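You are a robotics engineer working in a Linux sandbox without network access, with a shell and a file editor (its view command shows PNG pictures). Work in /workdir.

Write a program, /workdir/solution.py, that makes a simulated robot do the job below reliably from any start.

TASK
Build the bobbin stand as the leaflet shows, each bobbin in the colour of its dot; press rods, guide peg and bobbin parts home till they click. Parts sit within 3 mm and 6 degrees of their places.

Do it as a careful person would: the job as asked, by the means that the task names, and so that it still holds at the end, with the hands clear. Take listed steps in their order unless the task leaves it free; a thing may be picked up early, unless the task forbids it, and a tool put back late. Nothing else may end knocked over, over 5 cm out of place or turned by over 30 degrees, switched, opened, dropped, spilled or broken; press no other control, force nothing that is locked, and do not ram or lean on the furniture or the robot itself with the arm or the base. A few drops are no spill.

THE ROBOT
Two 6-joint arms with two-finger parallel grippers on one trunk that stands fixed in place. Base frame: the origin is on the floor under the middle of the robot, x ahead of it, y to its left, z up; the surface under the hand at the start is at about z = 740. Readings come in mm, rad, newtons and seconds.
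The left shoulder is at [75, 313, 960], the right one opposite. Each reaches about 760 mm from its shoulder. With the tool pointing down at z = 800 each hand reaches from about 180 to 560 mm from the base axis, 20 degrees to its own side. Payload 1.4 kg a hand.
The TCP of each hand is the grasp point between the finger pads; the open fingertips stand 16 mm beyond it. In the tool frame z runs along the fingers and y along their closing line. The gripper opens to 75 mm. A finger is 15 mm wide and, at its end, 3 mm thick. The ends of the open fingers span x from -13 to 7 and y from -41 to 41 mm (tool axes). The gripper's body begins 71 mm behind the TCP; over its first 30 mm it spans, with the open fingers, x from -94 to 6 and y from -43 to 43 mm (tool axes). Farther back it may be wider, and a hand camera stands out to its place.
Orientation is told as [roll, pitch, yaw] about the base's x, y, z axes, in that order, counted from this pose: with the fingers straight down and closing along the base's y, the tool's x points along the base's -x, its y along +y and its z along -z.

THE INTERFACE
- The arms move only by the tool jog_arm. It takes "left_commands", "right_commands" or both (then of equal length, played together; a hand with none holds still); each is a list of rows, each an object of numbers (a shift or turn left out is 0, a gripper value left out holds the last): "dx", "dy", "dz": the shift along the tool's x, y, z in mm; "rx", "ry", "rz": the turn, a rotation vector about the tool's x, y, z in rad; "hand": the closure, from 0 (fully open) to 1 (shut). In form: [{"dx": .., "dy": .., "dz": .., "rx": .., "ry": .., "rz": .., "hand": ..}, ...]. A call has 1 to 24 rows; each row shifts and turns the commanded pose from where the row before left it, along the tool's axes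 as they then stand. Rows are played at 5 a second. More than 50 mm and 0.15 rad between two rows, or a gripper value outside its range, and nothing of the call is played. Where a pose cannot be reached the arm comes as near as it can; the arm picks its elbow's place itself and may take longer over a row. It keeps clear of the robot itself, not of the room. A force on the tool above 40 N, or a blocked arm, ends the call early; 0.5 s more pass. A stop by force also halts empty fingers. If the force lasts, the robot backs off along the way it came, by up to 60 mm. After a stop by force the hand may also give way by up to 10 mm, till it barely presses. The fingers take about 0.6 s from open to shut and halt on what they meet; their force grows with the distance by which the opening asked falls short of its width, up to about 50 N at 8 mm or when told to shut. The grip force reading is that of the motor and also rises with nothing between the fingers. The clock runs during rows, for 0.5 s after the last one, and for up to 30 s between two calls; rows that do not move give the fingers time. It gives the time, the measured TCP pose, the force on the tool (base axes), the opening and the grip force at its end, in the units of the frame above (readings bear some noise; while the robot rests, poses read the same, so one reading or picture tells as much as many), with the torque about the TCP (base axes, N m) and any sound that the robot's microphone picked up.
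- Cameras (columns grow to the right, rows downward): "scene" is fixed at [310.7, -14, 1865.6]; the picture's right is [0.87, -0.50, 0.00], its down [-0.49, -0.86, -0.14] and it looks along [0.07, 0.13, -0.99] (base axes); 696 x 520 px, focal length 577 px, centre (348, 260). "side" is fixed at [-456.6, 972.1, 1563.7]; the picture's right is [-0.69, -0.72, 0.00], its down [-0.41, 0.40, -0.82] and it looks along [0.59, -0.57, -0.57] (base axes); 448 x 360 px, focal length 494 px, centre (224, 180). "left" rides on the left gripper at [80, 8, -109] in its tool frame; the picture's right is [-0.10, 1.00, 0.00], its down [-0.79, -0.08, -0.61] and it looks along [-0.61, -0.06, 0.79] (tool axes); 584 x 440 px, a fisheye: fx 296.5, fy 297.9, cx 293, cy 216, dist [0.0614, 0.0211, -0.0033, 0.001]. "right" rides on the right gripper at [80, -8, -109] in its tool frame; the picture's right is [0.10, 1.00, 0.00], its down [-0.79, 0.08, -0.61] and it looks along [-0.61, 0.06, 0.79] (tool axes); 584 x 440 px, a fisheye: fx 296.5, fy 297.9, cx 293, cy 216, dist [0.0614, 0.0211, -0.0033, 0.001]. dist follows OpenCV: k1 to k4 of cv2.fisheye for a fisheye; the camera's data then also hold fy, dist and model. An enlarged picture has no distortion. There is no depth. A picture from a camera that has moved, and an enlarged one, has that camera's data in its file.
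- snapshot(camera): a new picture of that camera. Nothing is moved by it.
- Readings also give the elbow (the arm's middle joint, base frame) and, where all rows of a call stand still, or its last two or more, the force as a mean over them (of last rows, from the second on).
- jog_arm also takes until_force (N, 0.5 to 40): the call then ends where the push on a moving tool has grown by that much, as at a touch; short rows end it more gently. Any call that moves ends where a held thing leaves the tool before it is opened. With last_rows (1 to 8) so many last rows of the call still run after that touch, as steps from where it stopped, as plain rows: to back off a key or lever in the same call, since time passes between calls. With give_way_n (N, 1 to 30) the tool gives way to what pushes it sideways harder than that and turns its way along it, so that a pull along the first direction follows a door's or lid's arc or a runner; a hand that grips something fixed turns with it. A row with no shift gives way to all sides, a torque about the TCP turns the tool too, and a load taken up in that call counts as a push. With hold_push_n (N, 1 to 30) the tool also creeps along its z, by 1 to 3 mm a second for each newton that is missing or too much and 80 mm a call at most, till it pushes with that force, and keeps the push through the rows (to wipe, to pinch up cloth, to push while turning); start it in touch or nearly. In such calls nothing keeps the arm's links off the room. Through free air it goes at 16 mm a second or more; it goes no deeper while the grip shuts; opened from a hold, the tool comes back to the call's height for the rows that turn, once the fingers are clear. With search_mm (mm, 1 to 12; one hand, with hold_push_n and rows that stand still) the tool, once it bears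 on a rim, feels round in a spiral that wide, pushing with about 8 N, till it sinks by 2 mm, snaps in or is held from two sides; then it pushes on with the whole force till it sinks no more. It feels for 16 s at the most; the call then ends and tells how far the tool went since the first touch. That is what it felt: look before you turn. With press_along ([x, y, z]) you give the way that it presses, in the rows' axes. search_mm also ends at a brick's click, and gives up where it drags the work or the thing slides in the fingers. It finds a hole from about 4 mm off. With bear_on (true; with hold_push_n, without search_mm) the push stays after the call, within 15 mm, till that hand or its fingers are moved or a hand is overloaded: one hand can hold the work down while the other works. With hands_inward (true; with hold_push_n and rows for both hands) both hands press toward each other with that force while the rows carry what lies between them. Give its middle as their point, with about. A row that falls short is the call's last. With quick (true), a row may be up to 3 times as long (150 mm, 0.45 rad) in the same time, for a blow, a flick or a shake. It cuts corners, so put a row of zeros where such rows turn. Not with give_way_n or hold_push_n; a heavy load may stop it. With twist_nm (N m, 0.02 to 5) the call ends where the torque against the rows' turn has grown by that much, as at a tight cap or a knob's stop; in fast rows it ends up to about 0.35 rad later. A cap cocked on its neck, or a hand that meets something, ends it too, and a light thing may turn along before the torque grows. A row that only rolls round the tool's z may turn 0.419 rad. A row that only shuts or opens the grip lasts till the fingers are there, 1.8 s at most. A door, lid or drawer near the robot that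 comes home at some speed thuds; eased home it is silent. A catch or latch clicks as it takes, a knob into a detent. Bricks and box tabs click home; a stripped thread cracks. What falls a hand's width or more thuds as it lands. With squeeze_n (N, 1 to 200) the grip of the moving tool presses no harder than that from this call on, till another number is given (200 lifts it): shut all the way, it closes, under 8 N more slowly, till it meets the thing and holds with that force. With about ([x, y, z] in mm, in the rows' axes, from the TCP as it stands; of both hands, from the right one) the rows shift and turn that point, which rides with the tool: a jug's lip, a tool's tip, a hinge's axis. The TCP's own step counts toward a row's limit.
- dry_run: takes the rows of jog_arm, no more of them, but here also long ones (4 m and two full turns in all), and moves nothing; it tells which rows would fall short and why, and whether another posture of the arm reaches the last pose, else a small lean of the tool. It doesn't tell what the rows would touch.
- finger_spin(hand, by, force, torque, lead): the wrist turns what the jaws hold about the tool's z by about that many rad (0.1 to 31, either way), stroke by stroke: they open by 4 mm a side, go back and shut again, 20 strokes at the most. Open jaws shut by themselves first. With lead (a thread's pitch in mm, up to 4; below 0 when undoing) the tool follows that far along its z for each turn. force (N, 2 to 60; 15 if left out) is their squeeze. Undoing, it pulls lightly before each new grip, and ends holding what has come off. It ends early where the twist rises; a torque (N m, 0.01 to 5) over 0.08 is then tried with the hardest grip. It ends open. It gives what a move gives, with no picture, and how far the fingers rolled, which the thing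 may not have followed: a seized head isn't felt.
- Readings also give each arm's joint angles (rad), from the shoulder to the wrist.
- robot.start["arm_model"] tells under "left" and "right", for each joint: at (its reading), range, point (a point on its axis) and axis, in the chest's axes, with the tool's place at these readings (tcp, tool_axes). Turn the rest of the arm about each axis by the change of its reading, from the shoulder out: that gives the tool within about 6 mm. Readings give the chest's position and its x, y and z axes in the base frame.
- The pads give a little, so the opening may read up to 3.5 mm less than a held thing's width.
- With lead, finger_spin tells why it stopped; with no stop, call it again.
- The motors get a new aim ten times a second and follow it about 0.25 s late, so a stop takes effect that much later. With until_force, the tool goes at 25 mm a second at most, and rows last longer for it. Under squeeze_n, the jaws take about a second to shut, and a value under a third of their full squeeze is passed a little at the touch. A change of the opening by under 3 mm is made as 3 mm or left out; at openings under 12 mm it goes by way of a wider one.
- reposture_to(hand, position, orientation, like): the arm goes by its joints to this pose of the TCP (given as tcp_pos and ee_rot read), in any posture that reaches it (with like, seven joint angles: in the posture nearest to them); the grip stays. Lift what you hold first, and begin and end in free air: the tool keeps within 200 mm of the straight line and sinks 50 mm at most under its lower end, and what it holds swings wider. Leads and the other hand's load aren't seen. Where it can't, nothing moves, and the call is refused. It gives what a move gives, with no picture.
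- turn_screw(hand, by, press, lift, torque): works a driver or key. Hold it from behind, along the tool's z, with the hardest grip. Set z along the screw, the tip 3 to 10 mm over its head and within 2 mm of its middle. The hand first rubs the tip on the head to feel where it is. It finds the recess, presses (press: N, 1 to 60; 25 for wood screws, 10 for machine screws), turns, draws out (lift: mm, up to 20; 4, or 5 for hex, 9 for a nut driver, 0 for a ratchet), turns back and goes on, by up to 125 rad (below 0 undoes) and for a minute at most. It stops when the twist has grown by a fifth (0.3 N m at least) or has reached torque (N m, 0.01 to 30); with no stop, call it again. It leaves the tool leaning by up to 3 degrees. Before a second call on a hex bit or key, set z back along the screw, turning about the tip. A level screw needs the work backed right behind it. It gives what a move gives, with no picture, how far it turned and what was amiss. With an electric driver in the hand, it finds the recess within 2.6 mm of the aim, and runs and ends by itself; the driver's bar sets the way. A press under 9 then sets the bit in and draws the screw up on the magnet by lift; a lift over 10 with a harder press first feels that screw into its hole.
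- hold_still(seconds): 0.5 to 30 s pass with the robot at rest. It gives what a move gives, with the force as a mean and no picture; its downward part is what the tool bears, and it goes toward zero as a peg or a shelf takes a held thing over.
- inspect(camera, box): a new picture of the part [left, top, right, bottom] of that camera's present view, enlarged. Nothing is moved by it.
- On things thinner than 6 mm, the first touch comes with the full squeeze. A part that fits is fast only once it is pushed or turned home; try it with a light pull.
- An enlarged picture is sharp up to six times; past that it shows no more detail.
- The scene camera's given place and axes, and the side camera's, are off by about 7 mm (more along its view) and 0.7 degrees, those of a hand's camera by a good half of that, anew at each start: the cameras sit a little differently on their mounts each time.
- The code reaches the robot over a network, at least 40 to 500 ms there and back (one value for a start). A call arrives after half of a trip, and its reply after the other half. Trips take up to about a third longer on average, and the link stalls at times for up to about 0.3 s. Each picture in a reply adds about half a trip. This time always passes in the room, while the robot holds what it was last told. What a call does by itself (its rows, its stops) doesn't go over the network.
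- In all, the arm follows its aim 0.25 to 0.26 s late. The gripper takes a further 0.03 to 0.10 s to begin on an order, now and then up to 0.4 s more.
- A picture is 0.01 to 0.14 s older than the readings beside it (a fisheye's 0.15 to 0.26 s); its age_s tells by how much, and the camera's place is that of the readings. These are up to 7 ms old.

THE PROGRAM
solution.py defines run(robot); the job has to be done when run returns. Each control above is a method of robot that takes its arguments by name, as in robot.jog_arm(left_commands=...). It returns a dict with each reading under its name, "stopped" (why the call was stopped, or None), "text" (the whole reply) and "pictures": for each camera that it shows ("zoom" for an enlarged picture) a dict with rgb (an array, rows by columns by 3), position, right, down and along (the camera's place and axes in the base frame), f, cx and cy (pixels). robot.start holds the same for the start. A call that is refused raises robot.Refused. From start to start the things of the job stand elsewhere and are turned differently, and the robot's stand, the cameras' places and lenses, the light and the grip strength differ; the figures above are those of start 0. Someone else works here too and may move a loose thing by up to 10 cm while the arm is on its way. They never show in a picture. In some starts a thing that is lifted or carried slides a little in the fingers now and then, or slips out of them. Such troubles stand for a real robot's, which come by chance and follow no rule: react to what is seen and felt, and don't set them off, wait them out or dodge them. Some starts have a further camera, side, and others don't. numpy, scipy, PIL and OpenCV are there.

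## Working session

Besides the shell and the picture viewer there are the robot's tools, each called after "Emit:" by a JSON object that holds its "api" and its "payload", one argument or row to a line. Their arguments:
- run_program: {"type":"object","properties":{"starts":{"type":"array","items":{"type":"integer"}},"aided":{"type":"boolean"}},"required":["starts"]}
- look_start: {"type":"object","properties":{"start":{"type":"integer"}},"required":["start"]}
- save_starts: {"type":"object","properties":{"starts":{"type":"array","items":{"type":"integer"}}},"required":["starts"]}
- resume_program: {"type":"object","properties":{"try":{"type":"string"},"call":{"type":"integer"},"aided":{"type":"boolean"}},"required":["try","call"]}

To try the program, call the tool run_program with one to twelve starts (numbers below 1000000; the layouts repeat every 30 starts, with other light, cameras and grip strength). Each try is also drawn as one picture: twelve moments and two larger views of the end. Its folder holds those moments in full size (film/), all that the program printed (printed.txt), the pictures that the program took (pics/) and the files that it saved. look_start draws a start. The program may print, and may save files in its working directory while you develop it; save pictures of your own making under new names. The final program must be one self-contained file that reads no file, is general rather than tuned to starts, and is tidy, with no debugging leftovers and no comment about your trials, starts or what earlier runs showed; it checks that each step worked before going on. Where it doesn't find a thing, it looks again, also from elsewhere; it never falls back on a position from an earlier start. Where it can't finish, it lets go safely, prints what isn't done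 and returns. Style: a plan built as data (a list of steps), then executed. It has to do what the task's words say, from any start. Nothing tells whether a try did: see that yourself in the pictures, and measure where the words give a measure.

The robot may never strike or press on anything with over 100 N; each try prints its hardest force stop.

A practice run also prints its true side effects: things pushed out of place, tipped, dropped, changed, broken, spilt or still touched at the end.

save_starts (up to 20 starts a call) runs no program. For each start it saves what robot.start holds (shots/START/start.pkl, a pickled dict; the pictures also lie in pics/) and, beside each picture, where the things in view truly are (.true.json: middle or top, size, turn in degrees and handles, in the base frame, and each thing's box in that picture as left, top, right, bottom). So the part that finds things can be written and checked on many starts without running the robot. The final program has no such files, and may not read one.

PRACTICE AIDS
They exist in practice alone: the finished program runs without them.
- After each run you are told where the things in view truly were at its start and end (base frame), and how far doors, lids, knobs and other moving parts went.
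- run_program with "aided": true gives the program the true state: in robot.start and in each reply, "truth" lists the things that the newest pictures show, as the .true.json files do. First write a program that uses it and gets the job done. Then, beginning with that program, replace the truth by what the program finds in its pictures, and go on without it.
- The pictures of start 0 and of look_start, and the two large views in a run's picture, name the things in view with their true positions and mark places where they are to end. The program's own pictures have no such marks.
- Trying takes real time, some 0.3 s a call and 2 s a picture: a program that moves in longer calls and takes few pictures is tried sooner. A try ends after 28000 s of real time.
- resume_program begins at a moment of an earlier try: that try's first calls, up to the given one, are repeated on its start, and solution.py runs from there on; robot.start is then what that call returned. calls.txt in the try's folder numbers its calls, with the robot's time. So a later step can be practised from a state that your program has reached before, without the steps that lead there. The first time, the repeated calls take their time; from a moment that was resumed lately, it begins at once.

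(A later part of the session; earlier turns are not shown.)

View /workdir/runs/045_start137/film.png

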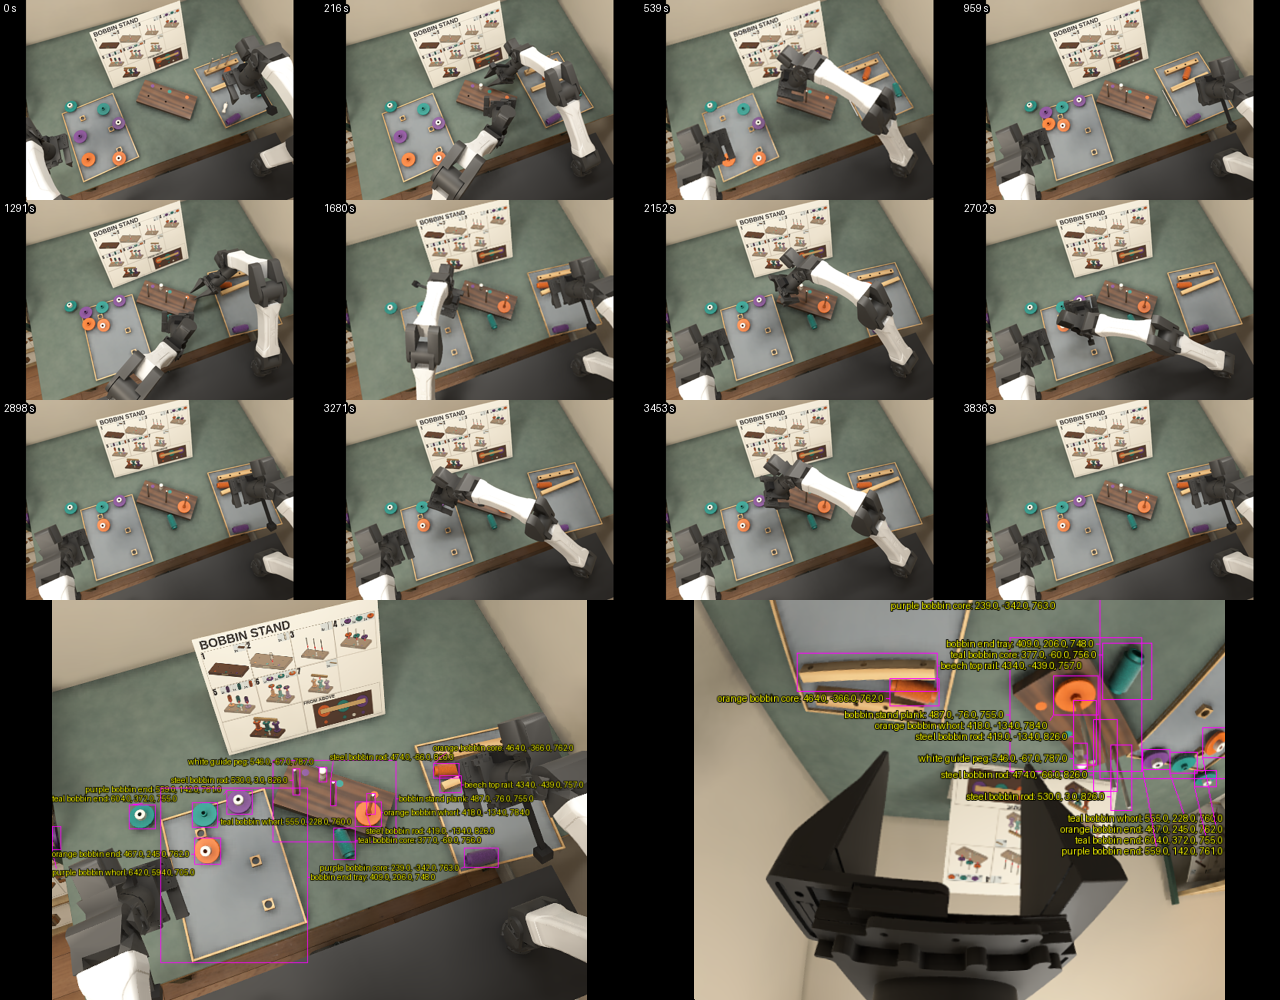

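```bash
cd /workdir && wc -l src/*.py
```

```text
   165 src/a_geometry.py
   189 src/b_shapes.py
   171 src/c_vision.py
    80 src/d_model.py
   102 src/e_room.py
   205 src/f_arm.py
   156 src/g_find.py
    29 src/gg_yarn.py
   209 src/h_plan.py
    52 src/hh_lies.py
   503 src/i_bench.py
   341 src/j_hands.py
   230 src/k_job.py
  2432 total
```

```bash
cd /workdir && cat src/i_bench.py
```

```text
# ----------------------------------------------------------------- the bench

Tray = namedtuple("Tray", "shape template middle wall kinds")
TRAYS = {"left": Tray(DISC_TRAY, RIM_TEMPLATE, (415, 405), 290, (WHORL_KIND, END_KIND)),
         "right": Tray(CORE_TRAY, RACK_TEMPLATE, (390, -290), 245, (PEG_KIND, ROD_KIND, CORE_KIND, RAIL_KIND))}
PLANK_FEATURES = np.array([*ROD_HOLES, *DOTS, PEG_HOLE, *(PLANK.corners[PLANK.corners[:, 2] == 0])])
ON_TABLE, AT_ANY_HEIGHT = (spread((6, 6, up), (0.02, 0.02, 3)) for up in (0.1, 18))
ABOVE_ALL = 905.0


class Part(Body):
    """A part to be fitted. While it is lost, its pose is the last one known, if any; near is where it is sought first.

    The pose of a core may be the wrong way up until it has been oriented.
    """

    def __init__(self, kind, colour, at=None):
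        super().__init__(kind.shape, at, pivot=kind.middle)
        self.kind, self.colour, self.views = kind, colour, []
        self.lost, self.oriented, self.seated = at is None, False, False
        self.near = next(tray.middle for tray in TRAYS.values() if kind in tray.kinds)

    def __str__(self):
        return f"{self.colour or ''} {self.kind.name}".strip()

    @property
    def middle(self):
        return apply(self.pose, self.kind.middle)

    @property
    def whereabouts(self):
        return self.near if self.pose is None else self.middle[:2]

    @property
    def overturned(self):
        return bool(self.kind.righting) and self.pose[2, 2] < 0.65

    @property
    def spot(self):
        return Spot(self.pose, self.kind.lift)


def around(points, reach):
    points = np.atleast_2d(points)[:, :2]
    return np.array([points.min(0) - reach, points.max(0) + reach])


def still(bodies):
    """Copies of bodies that only hide things."""
    return [Body(b.shape, b.pose) for b in bodies]


class Bench:
    """What is known of the table, and the moves and looks that keep it known. flops are poses of a tool that did not work."""

    def __init__(self, rig, parts):
        self.rig, self.arms, self.parts, self.scene = rig, rig.arms, parts, rig.lens("scene")
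        self.plank, self.fixtures, self.flops = None, {"stand": Body(STAND, np.eye(4))}, []
        left, right = (arm.tool[1, 3] for arm in self.arms)
        self.walls = {"right": min(-425, right - 70), "left": max(600, left + 70)}

    def standing(self, *without):
        """All things on the table but the given ones and those in a hand."""
        without = [None, *without, *(arm.held for arm in self.arms)]
        return [b for b in (self.plank, *self.fixtures.values(), *self.parts) if b not in without and b.pose is not None]

    def built(self):
        return [part for part in self.parts if part.seated]

    def loose(self):
        return [part for part in self.parts if not part.seated and all(part is not arm.held for arm in self.arms)]

    def clutter(self, *without, beside=None, passes=()):
        """All but the given things, beside an arm that stays where it is or passes some poses."""
        points = np.vstack([apply(b.pose, b.shape.skin) for b in self.standing(*without)])
        floor = TRAY if TRAYS.keys() <= self.fixtures.keys() else ABOVE_ALL
        other = np.vstack([beside.points(T) for T in (beside.tool, *passes)]) if beside else []
        return Clutter(points, sorted(self.walls.values()), floor, other, self.rig.berth)

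    def support(self, spots):
        """The height of the surface at a spot, or at each of many."""
        tops = [(self.plank, (135, 60), PLANK_TOP)] + [(self.fixtures.get(name), (130, 170), TRAY) for name in TRAYS]
        inside = [((np.abs((spots - b.pose[:2, 3]) @ b.pose[:2, :2]) < size).all(-1), z) for b, size, z in tops if b]
        return np.select(*zip(*inside), TABLE)

    def room_to_press(self, arm, T, point, force):
        """The room (mm) that is left to the robot's body by the pose to aim at for pressing down with a force."""
        q = arm.model.strained(arm.model.rough(T), point, -force * UP)
        body = apply(self.fixtures["stand"].pose, STAND.skin)
        return min(room_around(body, arm.model.tool(q), arm.model.links(q)[1], 30, None, 10, -30) + 4, 300 * leeway(q))

    def rests(self, part, clear_of=None, lies=None):
        """Free spots on which a part could be set down and that are handy for both arms."""
        points = self.clutter(part).points
        spots = patch(150, 400, 16, 41, (450, 50))
        spots = spots[spots[:, 1] > self.walls["right"] + 120]
        room = cdist(spots, points[points[:, 2] < 950, :2]).min(1)
        effort = np.max([norm(spots - column(side)[:2], axis=1) for side in SIDES.values()], 0) - 3 * np.minimum(room, 80)
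        effort[room < 30] = np.inf
        if clear_of:
            effort[norm(spots - clear_of.middle[:2], axis=1) < 170] = np.inf
        for _ in range(12):
            if np.isinf(effort).all():
                return
            x, y = spots[effort.argmin()]
            effort[norm(spots - (x, y), axis=1) < 70] = np.inf
            for lie in lies or (righting(part.kind, part.pose) if part.overturned else LIES[part.kind]):
                for yaw in degrees(0, 360, 40)[:len(lie.yaws)]:
                    at = flat(x, y, self.support((x, y)), yaw) @ lie.pose
                    if part.shape.gap(apply(inv(at), points), 12) >= 12:
                        yield Spot(at, part.kind.lift)

    def planner(self, part, absent=(), holder=None):
        """A planner for all holds of a part, or for the one that a holder has on it."""
        grasps = part.kind.righting if part.overturned else part.kind.grasps
        holds = [(holder, Grasp(holder.load.pose, holder.width + 1, 0))] if holder else itertools.product(self.arms, grasps)
        return Planner(self, self.clutter(part, *absent), part.kind, list(holds))

    def blockers(self, part):
        """A small set of loose parts without which a part could be taken."""
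        near = [p for p in self.loose() if p is not part and not p.lost and norm(p.middle - part.middle) < 220]
        near.sort(key=lambda p: -norm(p.middle[:2] - part.middle[:2]))

        def ease(absent):
            planner = self.planner(part, absent)
            return planner.ease(planner.stances(part.spot))

        enough = ease(near) - 2.5
        for other in list(near):
            if ease([p for p in near if p is not other]) > enough:
                near.remove(other)
        return near[::-1] if np.isfinite(enough) else []

    # Moving about

    def way_to(self, arm, T, margin, berth=np.inf):
        clutter = self.clutter(beside=arm.other)
        clutter.berth = min(clutter.berth, berth)
        return clutter.route(arm.model, arm.q, arm.posture(T), arm.width, arm.load, margin)

    def make_room(self, arm, *tools):
        """Parks the other arm if it is near one of the tool's poses."""
        points, enough = arm.other.points(arm.other.tool), self.rig.berth + 10
        for T in tools:
            links = arm.model.links(np.nan_to_num(arm.model.rough(T)))[1]
            if room_around(points, T, links, arm.width, arm.load, enough) < enough - 1:
                return self.park(arm.other, *tools)

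    def travel(self, arm, T, make_way=True):
        """Takes the tool through free air to the pose T."""
        if make_way:
            self.make_room(arm, T)
        for margin, berth in ((20, np.inf), (12, np.inf), (6, 20), (5, 10)):
            path = self.way_to(arm, T, margin, berth)
            if path:
                return arm.follow(path)
            if make_way:
                self.park(arm.other, T)
        raise Trouble(f"there is no free way for the {arm.name} arm")

    def set_fingers(self, arm, width):
        """Gives an empty hand an opening, after parking it if the fingers would get near something where it is."""
        clutter = self.clutter()
        slacks = [clutter.slack(arm.model, arm.tool, w, enough=5, least=-50) for w in np.linspace(arm.width, width, 6)]
        if min(slacks) < slacks[0] - 0.5:
            self.park(arm)
        arm.open(width)

    def park(self, arm, *passes):
        """Takes an arm to its own side, clear of the other and of the poses that this will pass."""
        clutter = self.clutter(beside=arm.other, passes=passes)
        for T in parking(arm):
            if clutter.slack(arm.model, T, arm.width, arm.load, 20) >= 19.9:
                if norm(arm.tool[:3, 3] - T[:3, 3]) > 25:
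                    self.travel(arm, T, make_way=False)
                return
        raise Trouble(f"the {arm.name} arm cannot get out of the way")

    def overlook(self, arm, spots):
        """Pictures of spots on the table, each from as steeply above as the arm can get."""
        views = []
        for x, y in spots:
            target, clutter = np.array([x, y, TRAY]), self.clutter(beside=arm.other)
            clutter.floor = ABOVE_ALL
            tools = viewpoints(arm, target, (260, 400), (40, 90), 2000)
            sight = target - (tools @ arm.model.mount)[:, :3, 3]
            effort = np.abs(arm.model.rough(tools) - arm.q).max(1)
            for T in tools[np.argsort(norm(sight[:, :2], axis=1) + 0.5 * norm(sight, axis=1) + 40 * effort)]:
                if clutter.slack(arm.model, T, arm.width, enough=20) >= 20:
                    self.travel(arm, T)
                    views.append(arm.look())
                    break
        return views

    def watch(self, arm, points, passes):
        """Puts the hand where it sees the points beside the other hand, which is at the first of the poses it passes."""
        holder, middle = arm.other, points.mean(0)
        tools = np.r_[[arm.tool], viewpoints(arm, middle, (170, 420), (10, 55), 12000)]
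        sight = middle - (tools @ arm.model.mount)[:, :3, 3]
        hopes = 2 * np.abs(unit(sight[:, :2]) @ unit(holder.tool[:2, 1])) - norm(sight, axis=1) / 300 - np.abs(unit(sight)[:, 2])
        hopes[0] += 0.4
        clutter = self.clutter(beside=holder, passes=passes)
        covers = [Body(gripper_shape(round(holder.width)), passes[0]), *self.standing()]
        features, good = apply(self.plank.pose, PLANK_FEATURES), []
        for i in np.argsort(-np.nan_to_num(hopes, nan=-9)):
            if len(good) >= 60 or len(good) >= 4 and sorted(good)[-4][0] > hopes[i]:
                break
            if clutter.slack(arm.model, tools[i], arm.width, enough=20) >= (20 if i else 12):
                hidden = 1 - in_sight(arm, tools[i], points, covers).mean()
                good.append((hopes[i] - 3 * hidden - 0.1 * max(8 - in_sight(arm, tools[i], features).sum(), 0), i))
        for hope, i in sorted(good, reverse=True)[:6]:
            trace("watch", hope, i, tools[i][:3, 3])  #dev
            path = i and self.way_to(arm, tools[i], 14)
            if path:
                arm.follow(path)
            if path or i == 0:
                return

    # The plank, and the arms' errors

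    def align_plank(self, view, near, latitude=ON_TABLE, covers=()):
        """The plank with its edges laid on those in a view, starting from the pose near."""
        plank = Body(PLANK, near, latitude)
        built = [Body(p.shape, near @ inv(self.plank.pose) @ p.pose) for p in self.built()]
        align([view], [plank, *built, *covers], reaches=(14, 5, 3, 2), search=True)
        trace("plank", plank.match, plank.seen)  #dev
        return plank

    def spot_plank(self, view, region, latitude=ON_TABLE):
        """The plank as a view shows it somewhere in the region, or None."""
        hits = Survey([view]).search(PLANK_TEMPLATE, degrees(0, 360, 4), region)
        found = [(score, self.align_plank(view, flat(x, y, PLANK_TOP, yaw), latitude))
                 for score, x, y, yaw in hits if score >= hits[0][0] - 0.15]
        score, plank = max(found, key=lambda hit: hit[0] + hit[1].match)
        trace("  spotted", score, plank.match, plank.seen)  #dev
        return plank if plank.seen > 60 and plank.match > np.interp(score, (0.5, 0.6, 0.8), (0.72, 0.6, 0.5)) else None

    def find_plank(self):
        """Looks for the plank from above, moving the arms aside if it is not seen in its place; tells whether it has moved.

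        The plank's size at first sight sets the height of the camera right.
        """
        for arm in (None, *sorted(self.arms, key=lambda arm: abs(arm.tool[1, 3]))):
            if arm:
                self.park(arm)
            view = self.rig.look("scene", self.scene)
            plank = self.plank and self.align_plank(view, self.plank.pose, covers=sum((a.bulk() for a in self.arms), []))
            if plank and plank.match > 0.65 and plank.seen > 90:
                break
        else:
            plank = self.spot_plank(view, [(180, -280), (700, 380)], ON_TABLE if self.plank else AT_ANY_HEIGHT)
        if not plank:
            raise Trouble("the plank is not to be seen")
        if not self.plank:
            level = shift(0, 0, PLANK_TOP - plank.pose[2, 3])
            self.scene.camera, plank.pose = level @ self.scene.camera, level @ plank.pose
            self.plank = Body(PLANK, plank.pose)
        move = plank.pose @ inv(self.plank.pose)
        features = apply(self.plank.pose, PLANK_FEATURES)
        trace("  plank moved by", norm(apply(move, features) - features, axis=1).max())  #dev
        if norm(apply(move, features) - features, axis=1).max() < 4:
            return False
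        for body in (self.plank, *self.built()):
            body.pose = move @ body.pose
        return True

    def find_leaflet(self):
        x0, y0 = self.plank.pose[:2, 3]
        survey = Survey([self.rig.look("scene", self.scene)])
        score, x, y, yaw = survey.search(LEAFLET_TEMPLATE, degrees(-24, 25, 3), [(x0 + 140, -250), (900, 400)], 1)[0]
        self.fixtures["leaflet"] = Body(LEAFLET, flat(x - 5, y, TABLE, yaw) if score > 0.5 else shift(x0 + 165, y0, TABLE))

    def fit_mount(self, arm):
        """Finds how the camera sits on the hand from the fingers' edges in its picture; tells how well."""
        view = arm.look()
        fingers, view.riders = Body(finger_outline(arm.width), arm.tool, spread(3, 0.5)), []
        align([view], [fingers], reaches=(20, 6, 3, 2), search=True)
        trace("mount", arm.name, fingers.match, deg(untwist(inv(arm.tool) @ fingers.pose)))  #dev
        return fingers.match, inv(fingers.pose) @ view.camera

    def calibrate(self, arm, count=8):
        """Learns the arm's errors by looking at the plank from unlike postures."""
        self.park(arm.other)
        self.find_plank()
        arm.model.looks, mounts = [], []
        features = apply(self.plank.pose, PLANK_FEATURES)
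        tools = viewpoints(arm, self.plank.pose[:3, 3], (240, 400), (25, 88))
        postures = arm.model.rough(tools) * (1.5, 1.5, 1.5, 1, 1, 0.7)
        novelty = 99 - np.abs(tools[:, 2, 3] - 1000) / 100
        clutter = self.clutter(beside=arm.other)
        while len(arm.model.looks) < count:
            i = novelty.argmax()
            if novelty[i] <= 0 or len(mounts) > len(arm.model.looks) + 4:
                raise Trouble(f"the {arm.name} hand cannot make out the plank")
            novelty[i] = 0
            if in_sight(arm, tools[i], features).sum() < 9 or clutter.slack(arm.model, tools[i], 75, enough=25) < 25:
                continue
            novelty = np.minimum(novelty, norm(postures - postures[i], axis=1))
            self.travel(arm, tools[i])
            mounts.append(self.fit_mount(arm))
            arm.model.mount = max(mounts, key=lambda m: m[0])[1]
            view = arm.look()
            seen = self.spot_plank(view, around(self.plank.pose[:3, 3], 70), spread(8, 3))
            if seen:
                arm.model.learn(arm.q, arm.way, view.camera, seen)
                misfit = arm.model.solve(self.plank.pose)
                trace("calibrate", arm.name, deg(untwist(inv(self.plank.pose) @ seen.pose)), misfit)  #dev
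                arm.update()
        if self.find_plank():
            raise Trouble("the plank has moved")
        self.fixtures["stand"].pose = shift(*np.mean([a.model.values[:2] for a in self.arms if a.model.looks], 0), 0)

    # The trays and the loose parts

    def survey(self, arm, spots=(), sought=(), guesses=()):
        """Finds the tray on an arm's side with its parts, and looks for the sought parts at further spots too."""
        tray, yaws = TRAYS[arm.name], degrees(0, 360, 2)
        covers = [b for b in (self.fixtures["stand"], self.fixtures["leaflet"], self.plank)]
        self.park(arm.other)
        self.set_fingers(arm, 75)
        if arm.name in self.fixtures:
            views, (x, y) = self.overlook(arm, spots), self.fixtures[arm.name].pose[:2, 3]
        else:
            views = self.overlook(arm, patch(0, 80, 1, 2, tray.middle))
            _, x, y, _ = Survey(views, covers).search(tray.template, yaws, around(tray.middle, 170), 1)[0]
        views += self.overlook(arm, np.add([(-100, 100), (-100, -100), (80, -100), (80, 100)], (x, y)))
        score, x, y, yaw = Survey(views, covers).search(tray.template, yaws, around(tray.middle, 220), 1)[0]
        found = Body(tray.shape, flat(x, y, TABLE, yaw), spread((4, 4, 0.5), (0.1, 0.1, 1.5)))
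        fit(views, found, covers)
        trace("tray", score, found.match, x, y, np.degrees(yaw))  #dev
        if score < 0.4 or found.match < 0.5:
            raise Trouble(f"the {arm.name} tray is not to be seen")
        if arm.name not in self.fixtures:
            self.walls[arm.name] = arm.side * max(arm.side * y + tray.wall, 420)
        self.fixtures[arm.name] = Body(tray.shape, found.pose)
        region = around([(x - 130, y - 130), (x + 130, y + 130), *spots], 170)
        if tray.shape is CORE_TRAY:
            guesses = [*guesses, *(Part(ROD_KIND, None, found.pose @ shift(*hole)) for hole in RACK_HOLES)]
        parts = [p for p in self.loose() if p in sought or p.kind in tray.kinds
                 and (p.lost or ((p.middle[:2] > region[0]) & (p.middle[:2] < region[1])).all())]
        unsure = [part for part in parts if part in sought or part.kind is PEG_KIND]
        self.recognise(views, region, parts, guesses, unsure)
        for part in unsure:
            if not part.lost:
                self.examine(arm, part)

    def recognise(self, views, region, parts, guesses, unsure):
        """Gives each of the parts the best place in the region at which its colours and edges show.

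        The unsure parts may lie in any of their variant ways.
        """
        covers = still([*self.fixtures.values(), *self.built()])
        fringe = [Body(FRINGE, self.fixtures["leaflet"].pose @ shift(0, y, 0)) for y in range(-180, 181, 60)]
        survey = Survey(views, covers + fringe, lambda spots: np.maximum(self.support(spots) - TRAY, 0))
        scored = [(1.0, guess) for guess in guesses]
        for kind, colour in dict.fromkeys((p.kind, p.colour) for p in parts):
            odd = any((p.kind, p.colour) == (kind, colour) for p in unsure)
            for lie in LIES[kind] + ODD_LIES[kind] * odd:
                for score, x, y, yaw in survey.search(lie.template, lie.yaws, region, 3, colour):
                    at = flat(x, y, self.support((x, y)), yaw) @ lie.pose
                    scored += [(score, Part(kind, colour, at @ v)) for v in VARIANTS[kind][:None if odd else 1] if score > 0.5]
        for _, guess in scored:
            guess.spread = guess.kind.probe(guess.pose, (4, 4, 3), {PEG_KIND: 10, ROD_KIND: 2}.get(guess.kind, 5)).spread
            fit(views, guess, covers)
        for part in parts:
            part.lost = True
        for score, guess in sorted(scored, key=lambda s: -s[0] - s[1].match):
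            part = next((p for p in parts if p.lost and str(p) == str(guess)), None)
            taken = any(norm(p.middle - guess.middle) < 22 for p in self.parts if not p.lost)
            if not taken: trace("  guess", str(guess), score, guess.match, guess.middle, "taken" if taken else "" if part else "spare")  #dev
            if part and not taken and guess.match > 0.45:
                part.pose, part.lost, part.oriented, part.views = guess.pose, False, False, []
        show("survey", views, [*(Body(p.shape, p.pose, 1) for p in parts if not p.lost), *covers])  #dev

    def nearest_first(self, part):
        return sorted(self.arms, key=lambda arm: norm(part.whereabouts - column(arm.side)[:2]))

    def hunt(self, part, guesses):
        """Looks for a lost part near where it last was, then all over the table."""
        arms = self.nearest_first(part)
        rounds = [(arms[0], ring(70, part.whereabouts, 3))]
        rounds += [(arm, patch(150, 230, 3, 3, (400, 220 * arm.side))) for arm in arms]
        for arm, spots in rounds:
            self.survey(arm, spots, [part], copy.deepcopy(guesses))
            if not part.lost:
                return
        raise Trouble(f"the {part} is not to be found")

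    def examine(self, arm, part):
        """Tells from close looks at its sides in which of its variant ways a part lies."""
        box, covers = part.middle + 1.25 * (apply(part.pose, part.shape.corners) - part.middle), still(self.standing(part))
        looks = [(arm.look(), arm.look(box)) for _ in itertools.islice(self.side_views(arm, part), 2 + (part.kind is RAIL_KIND))]
        probes = [part.kind.probe(part.pose @ v, (4, 4, 3), 8) for v in VARIANTS[part.kind]]
        for probe, (views, reach) in itertools.product(probes, zip(zip(*looks), (12, 20))):
            views = [copy.copy(view) for view in views]
            align(views, [probe, *covers], [([view], spread(0.8, 0.2)) for view in views[1:]], (reach, 6, 3), search=True)
        best = max(probes, key=lambda probe: evidence(probe, 0.5) if part.kind is RAIL_KIND else probe.match)
        trace("examine", str(part), np.array([p.match for p in probes]), deg(untwist(inv(part.pose) @ best.pose)), best.pose[:3, 2])  #dev
        if looks: show("examine", [look[1] for look in looks], [best])  #dev
        part.pose, part.lost = best.pose, bool(looks) and best.match < 0.4

    def side_views(self, arm, part):
        """Takes the hand to one view of a part's side after another."""
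        self.park(arm.other)
        tools, clutter = viewpoints(arm, part.middle, (190, 330), (20, 90)), self.clutter(beside=arm.other)
        sight, axis = part.middle - (tools @ arm.model.mount)[:, :3, 3], part.pose[:3, :3] @ part.kind.axis
        effort = np.abs(arm.model.rough(tools) - arm.q).max(1)
        costs = 3 * (unit(sight) @ axis) ** 2 + norm(sight, axis=1) / 200 - 0.5 * np.abs(unit(sight)[:, 2]) + 0.2 * effort
        while np.isfinite(costs).any():
            i = costs.argmin()
            costs[i] = np.inf
            side = part.middle - 12 * unit(sight[i]) + np.outer(np.linspace(-24, 24, 7), axis)
            if clutter.slack(arm.model, tools[i], arm.width, enough=20) < 20 or not in_sight(arm, tools[i], side, self.standing(part)).all():
                continue
            path = self.way_to(arm, tools[i], 14)
            costs += 2 * np.exp(-(norm(unit(sight) - unit(sight[i]), axis=1) / 0.5) ** 2)
            if path:
                arm.follow(path)
                yield

    def orient(self, core):
        """Tells a core's top from its foot, looking from several sides if need be."""
        arm, evidence, turns = self.nearest_first(core)[0], np.zeros(2), (np.eye(4), core.kind.flip)
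        for _ in itertools.islice(self.side_views(arm, core), 5):
            self.relocate(arm, core)
            likeness = np.array([yarn_likeness(core.views[-1], core.pose @ turn) for turn in turns])
            trace("orient", str(core), likeness)  #dev
            evidence += np.maximum(likeness - 3, 0) ** 2
            core.oriented = np.ptp(evidence) > 9
            if core.oriented:
                break
        core.pose = core.pose @ turns[evidence.argmax()]

    def relocate(self, arm, part):
        """Finds a part again from nearby, and tells how well; it is lost if it is not where it was."""
        middle, part.lost = part.middle, True
        self.look_round(arm, part)
        match = self.sharpen(arm, part, 3, 5)
        if norm(part.middle - middle) > 12:
            raise Trouble(f"the {part} is not where it was")
        part.lost = False
        return match

    def sharpen(self, arm, part, mm, turn):
        """Corrects the pose of a part from an enlarged picture; tells how well it matches."""
        view = arm.look(apply(part.pose, part.shape.corners))
        probe = part.kind.probe(part.pose, mm, turn)
        bodies, older = [probe, *still(self.standing(part))], part.views[-2:]
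        align([view], bodies, reaches=(24, 8, 3), search=True)
        match = probe.match
        align([view, *older], bodies, [([v], spread(0.8, 0.2)) for v in older], reaches=(8, 3, 2))
        trace("sharpen", str(part), match, probe.match, probe.seen, deg(untwist(inv(part.pose) @ probe.pose)))  #dev
        show("sharpen", [view], bodies)  #dev
        if match < 0.4:
            raise Trouble(f"the {part} is not where it was")
        part.pose = probe.pose
        part.views.append(view)
        return match

    def look_round(self, arm, part):
        """Finds a part again from nearby, and makes sure that the loose parts around it have stayed in place."""
        view = arm.look()
        probe = part.kind.probe(part.pose, (6, 6, 2.5), 6)
        align([view], [probe, *still(self.standing(part))], reaches=(24, 8, 3), search=True)
        trace("round", probe.match, probe.seen, probe.pose[:3, 3] - part.pose[:3, 3])  #dev
        part.pose = probe.pose
        for other in self.loose():
            if other is not part and not other.lost and norm(other.middle - part.middle) < 180:
                probe = other.kind.probe(other.pose, 3, 2)
                align([view], [probe, *still(self.standing(other))], reaches=(12, 4, 2), search=True)
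                trace("  neighbour", str(other), probe.match, probe.seen)  #dev
                if probe.seen > 40 and probe.match < 0.3:
                    other.lost = True
                    raise Trouble(f"the {other} is not where it was")

    def measure(self, part, at, focus):
        """Aligns both hands' cameras with the stand, and a part that is near the pose at with both."""
        groups = {arm: [arm.look(), arm.look(focus)] for arm in self.arms}
        stand = [Body(b.shape, b.pose, FIXED) for b in (self.plank, *self.built())]
        probe = Body(part.shape, at, None, part.kind.middle)
        for arm, group in groups.items():
            told, latitude = group[0].camera, spread(2.5, 0.5) if arm.fix is UNFIXED else spread(1, 0.25)
            align(group[:1], [*stand, probe], [(group, latitude)], reaches=(14 if arm.fix is UNFIXED else 6, 4), search=True)
            change = untwist(inv(told) @ group[0].camera)
            if change @ np.linalg.solve(latitude, change) > 20:
                trace("  implausible", arm.name, deg(change))  #dev
                group[0].camera = group[1].camera = told
            if arm.held:
                probe.pose = at = group[0].camera @ inv(told) @ at
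        probe.spread, views = spread(1.5, 2), sum(groups.values(), [])
        align(views, [*stand, probe], [(group, spread(0.7, 0.15)) for group in groups.values()], reaches=(16, 6, 3, 2), search=True)
        if any(arm.held for arm in self.arms):
            probe = slid(views, part.kind, probe, probe.pose if probe.match > 0.45 else at, still(stand))
        trace("measure", probe.match, probe.seen, stand[0].match, stand[0].seen, *(deg(untwist(inv(a.tool) @ g[0].camera @ inv(a.model.mount))).round(1) for a, g in groups.items()))  #dev
        show("measure", views, [*stand, probe])  #dev
        found = sum(b.match * b.seen for b in stand) > 0.35 * sum(b.seen for b in stand)
        for arm, group in groups.items():
            arm.update(group[0].camera @ inv(arm.tool @ arm.model.mount) @ arm.fix if found and probe.match > 0.45 else UNFIXED)
        if not found:
            raise Trouble("the stand is not where it was")
        return probe
```

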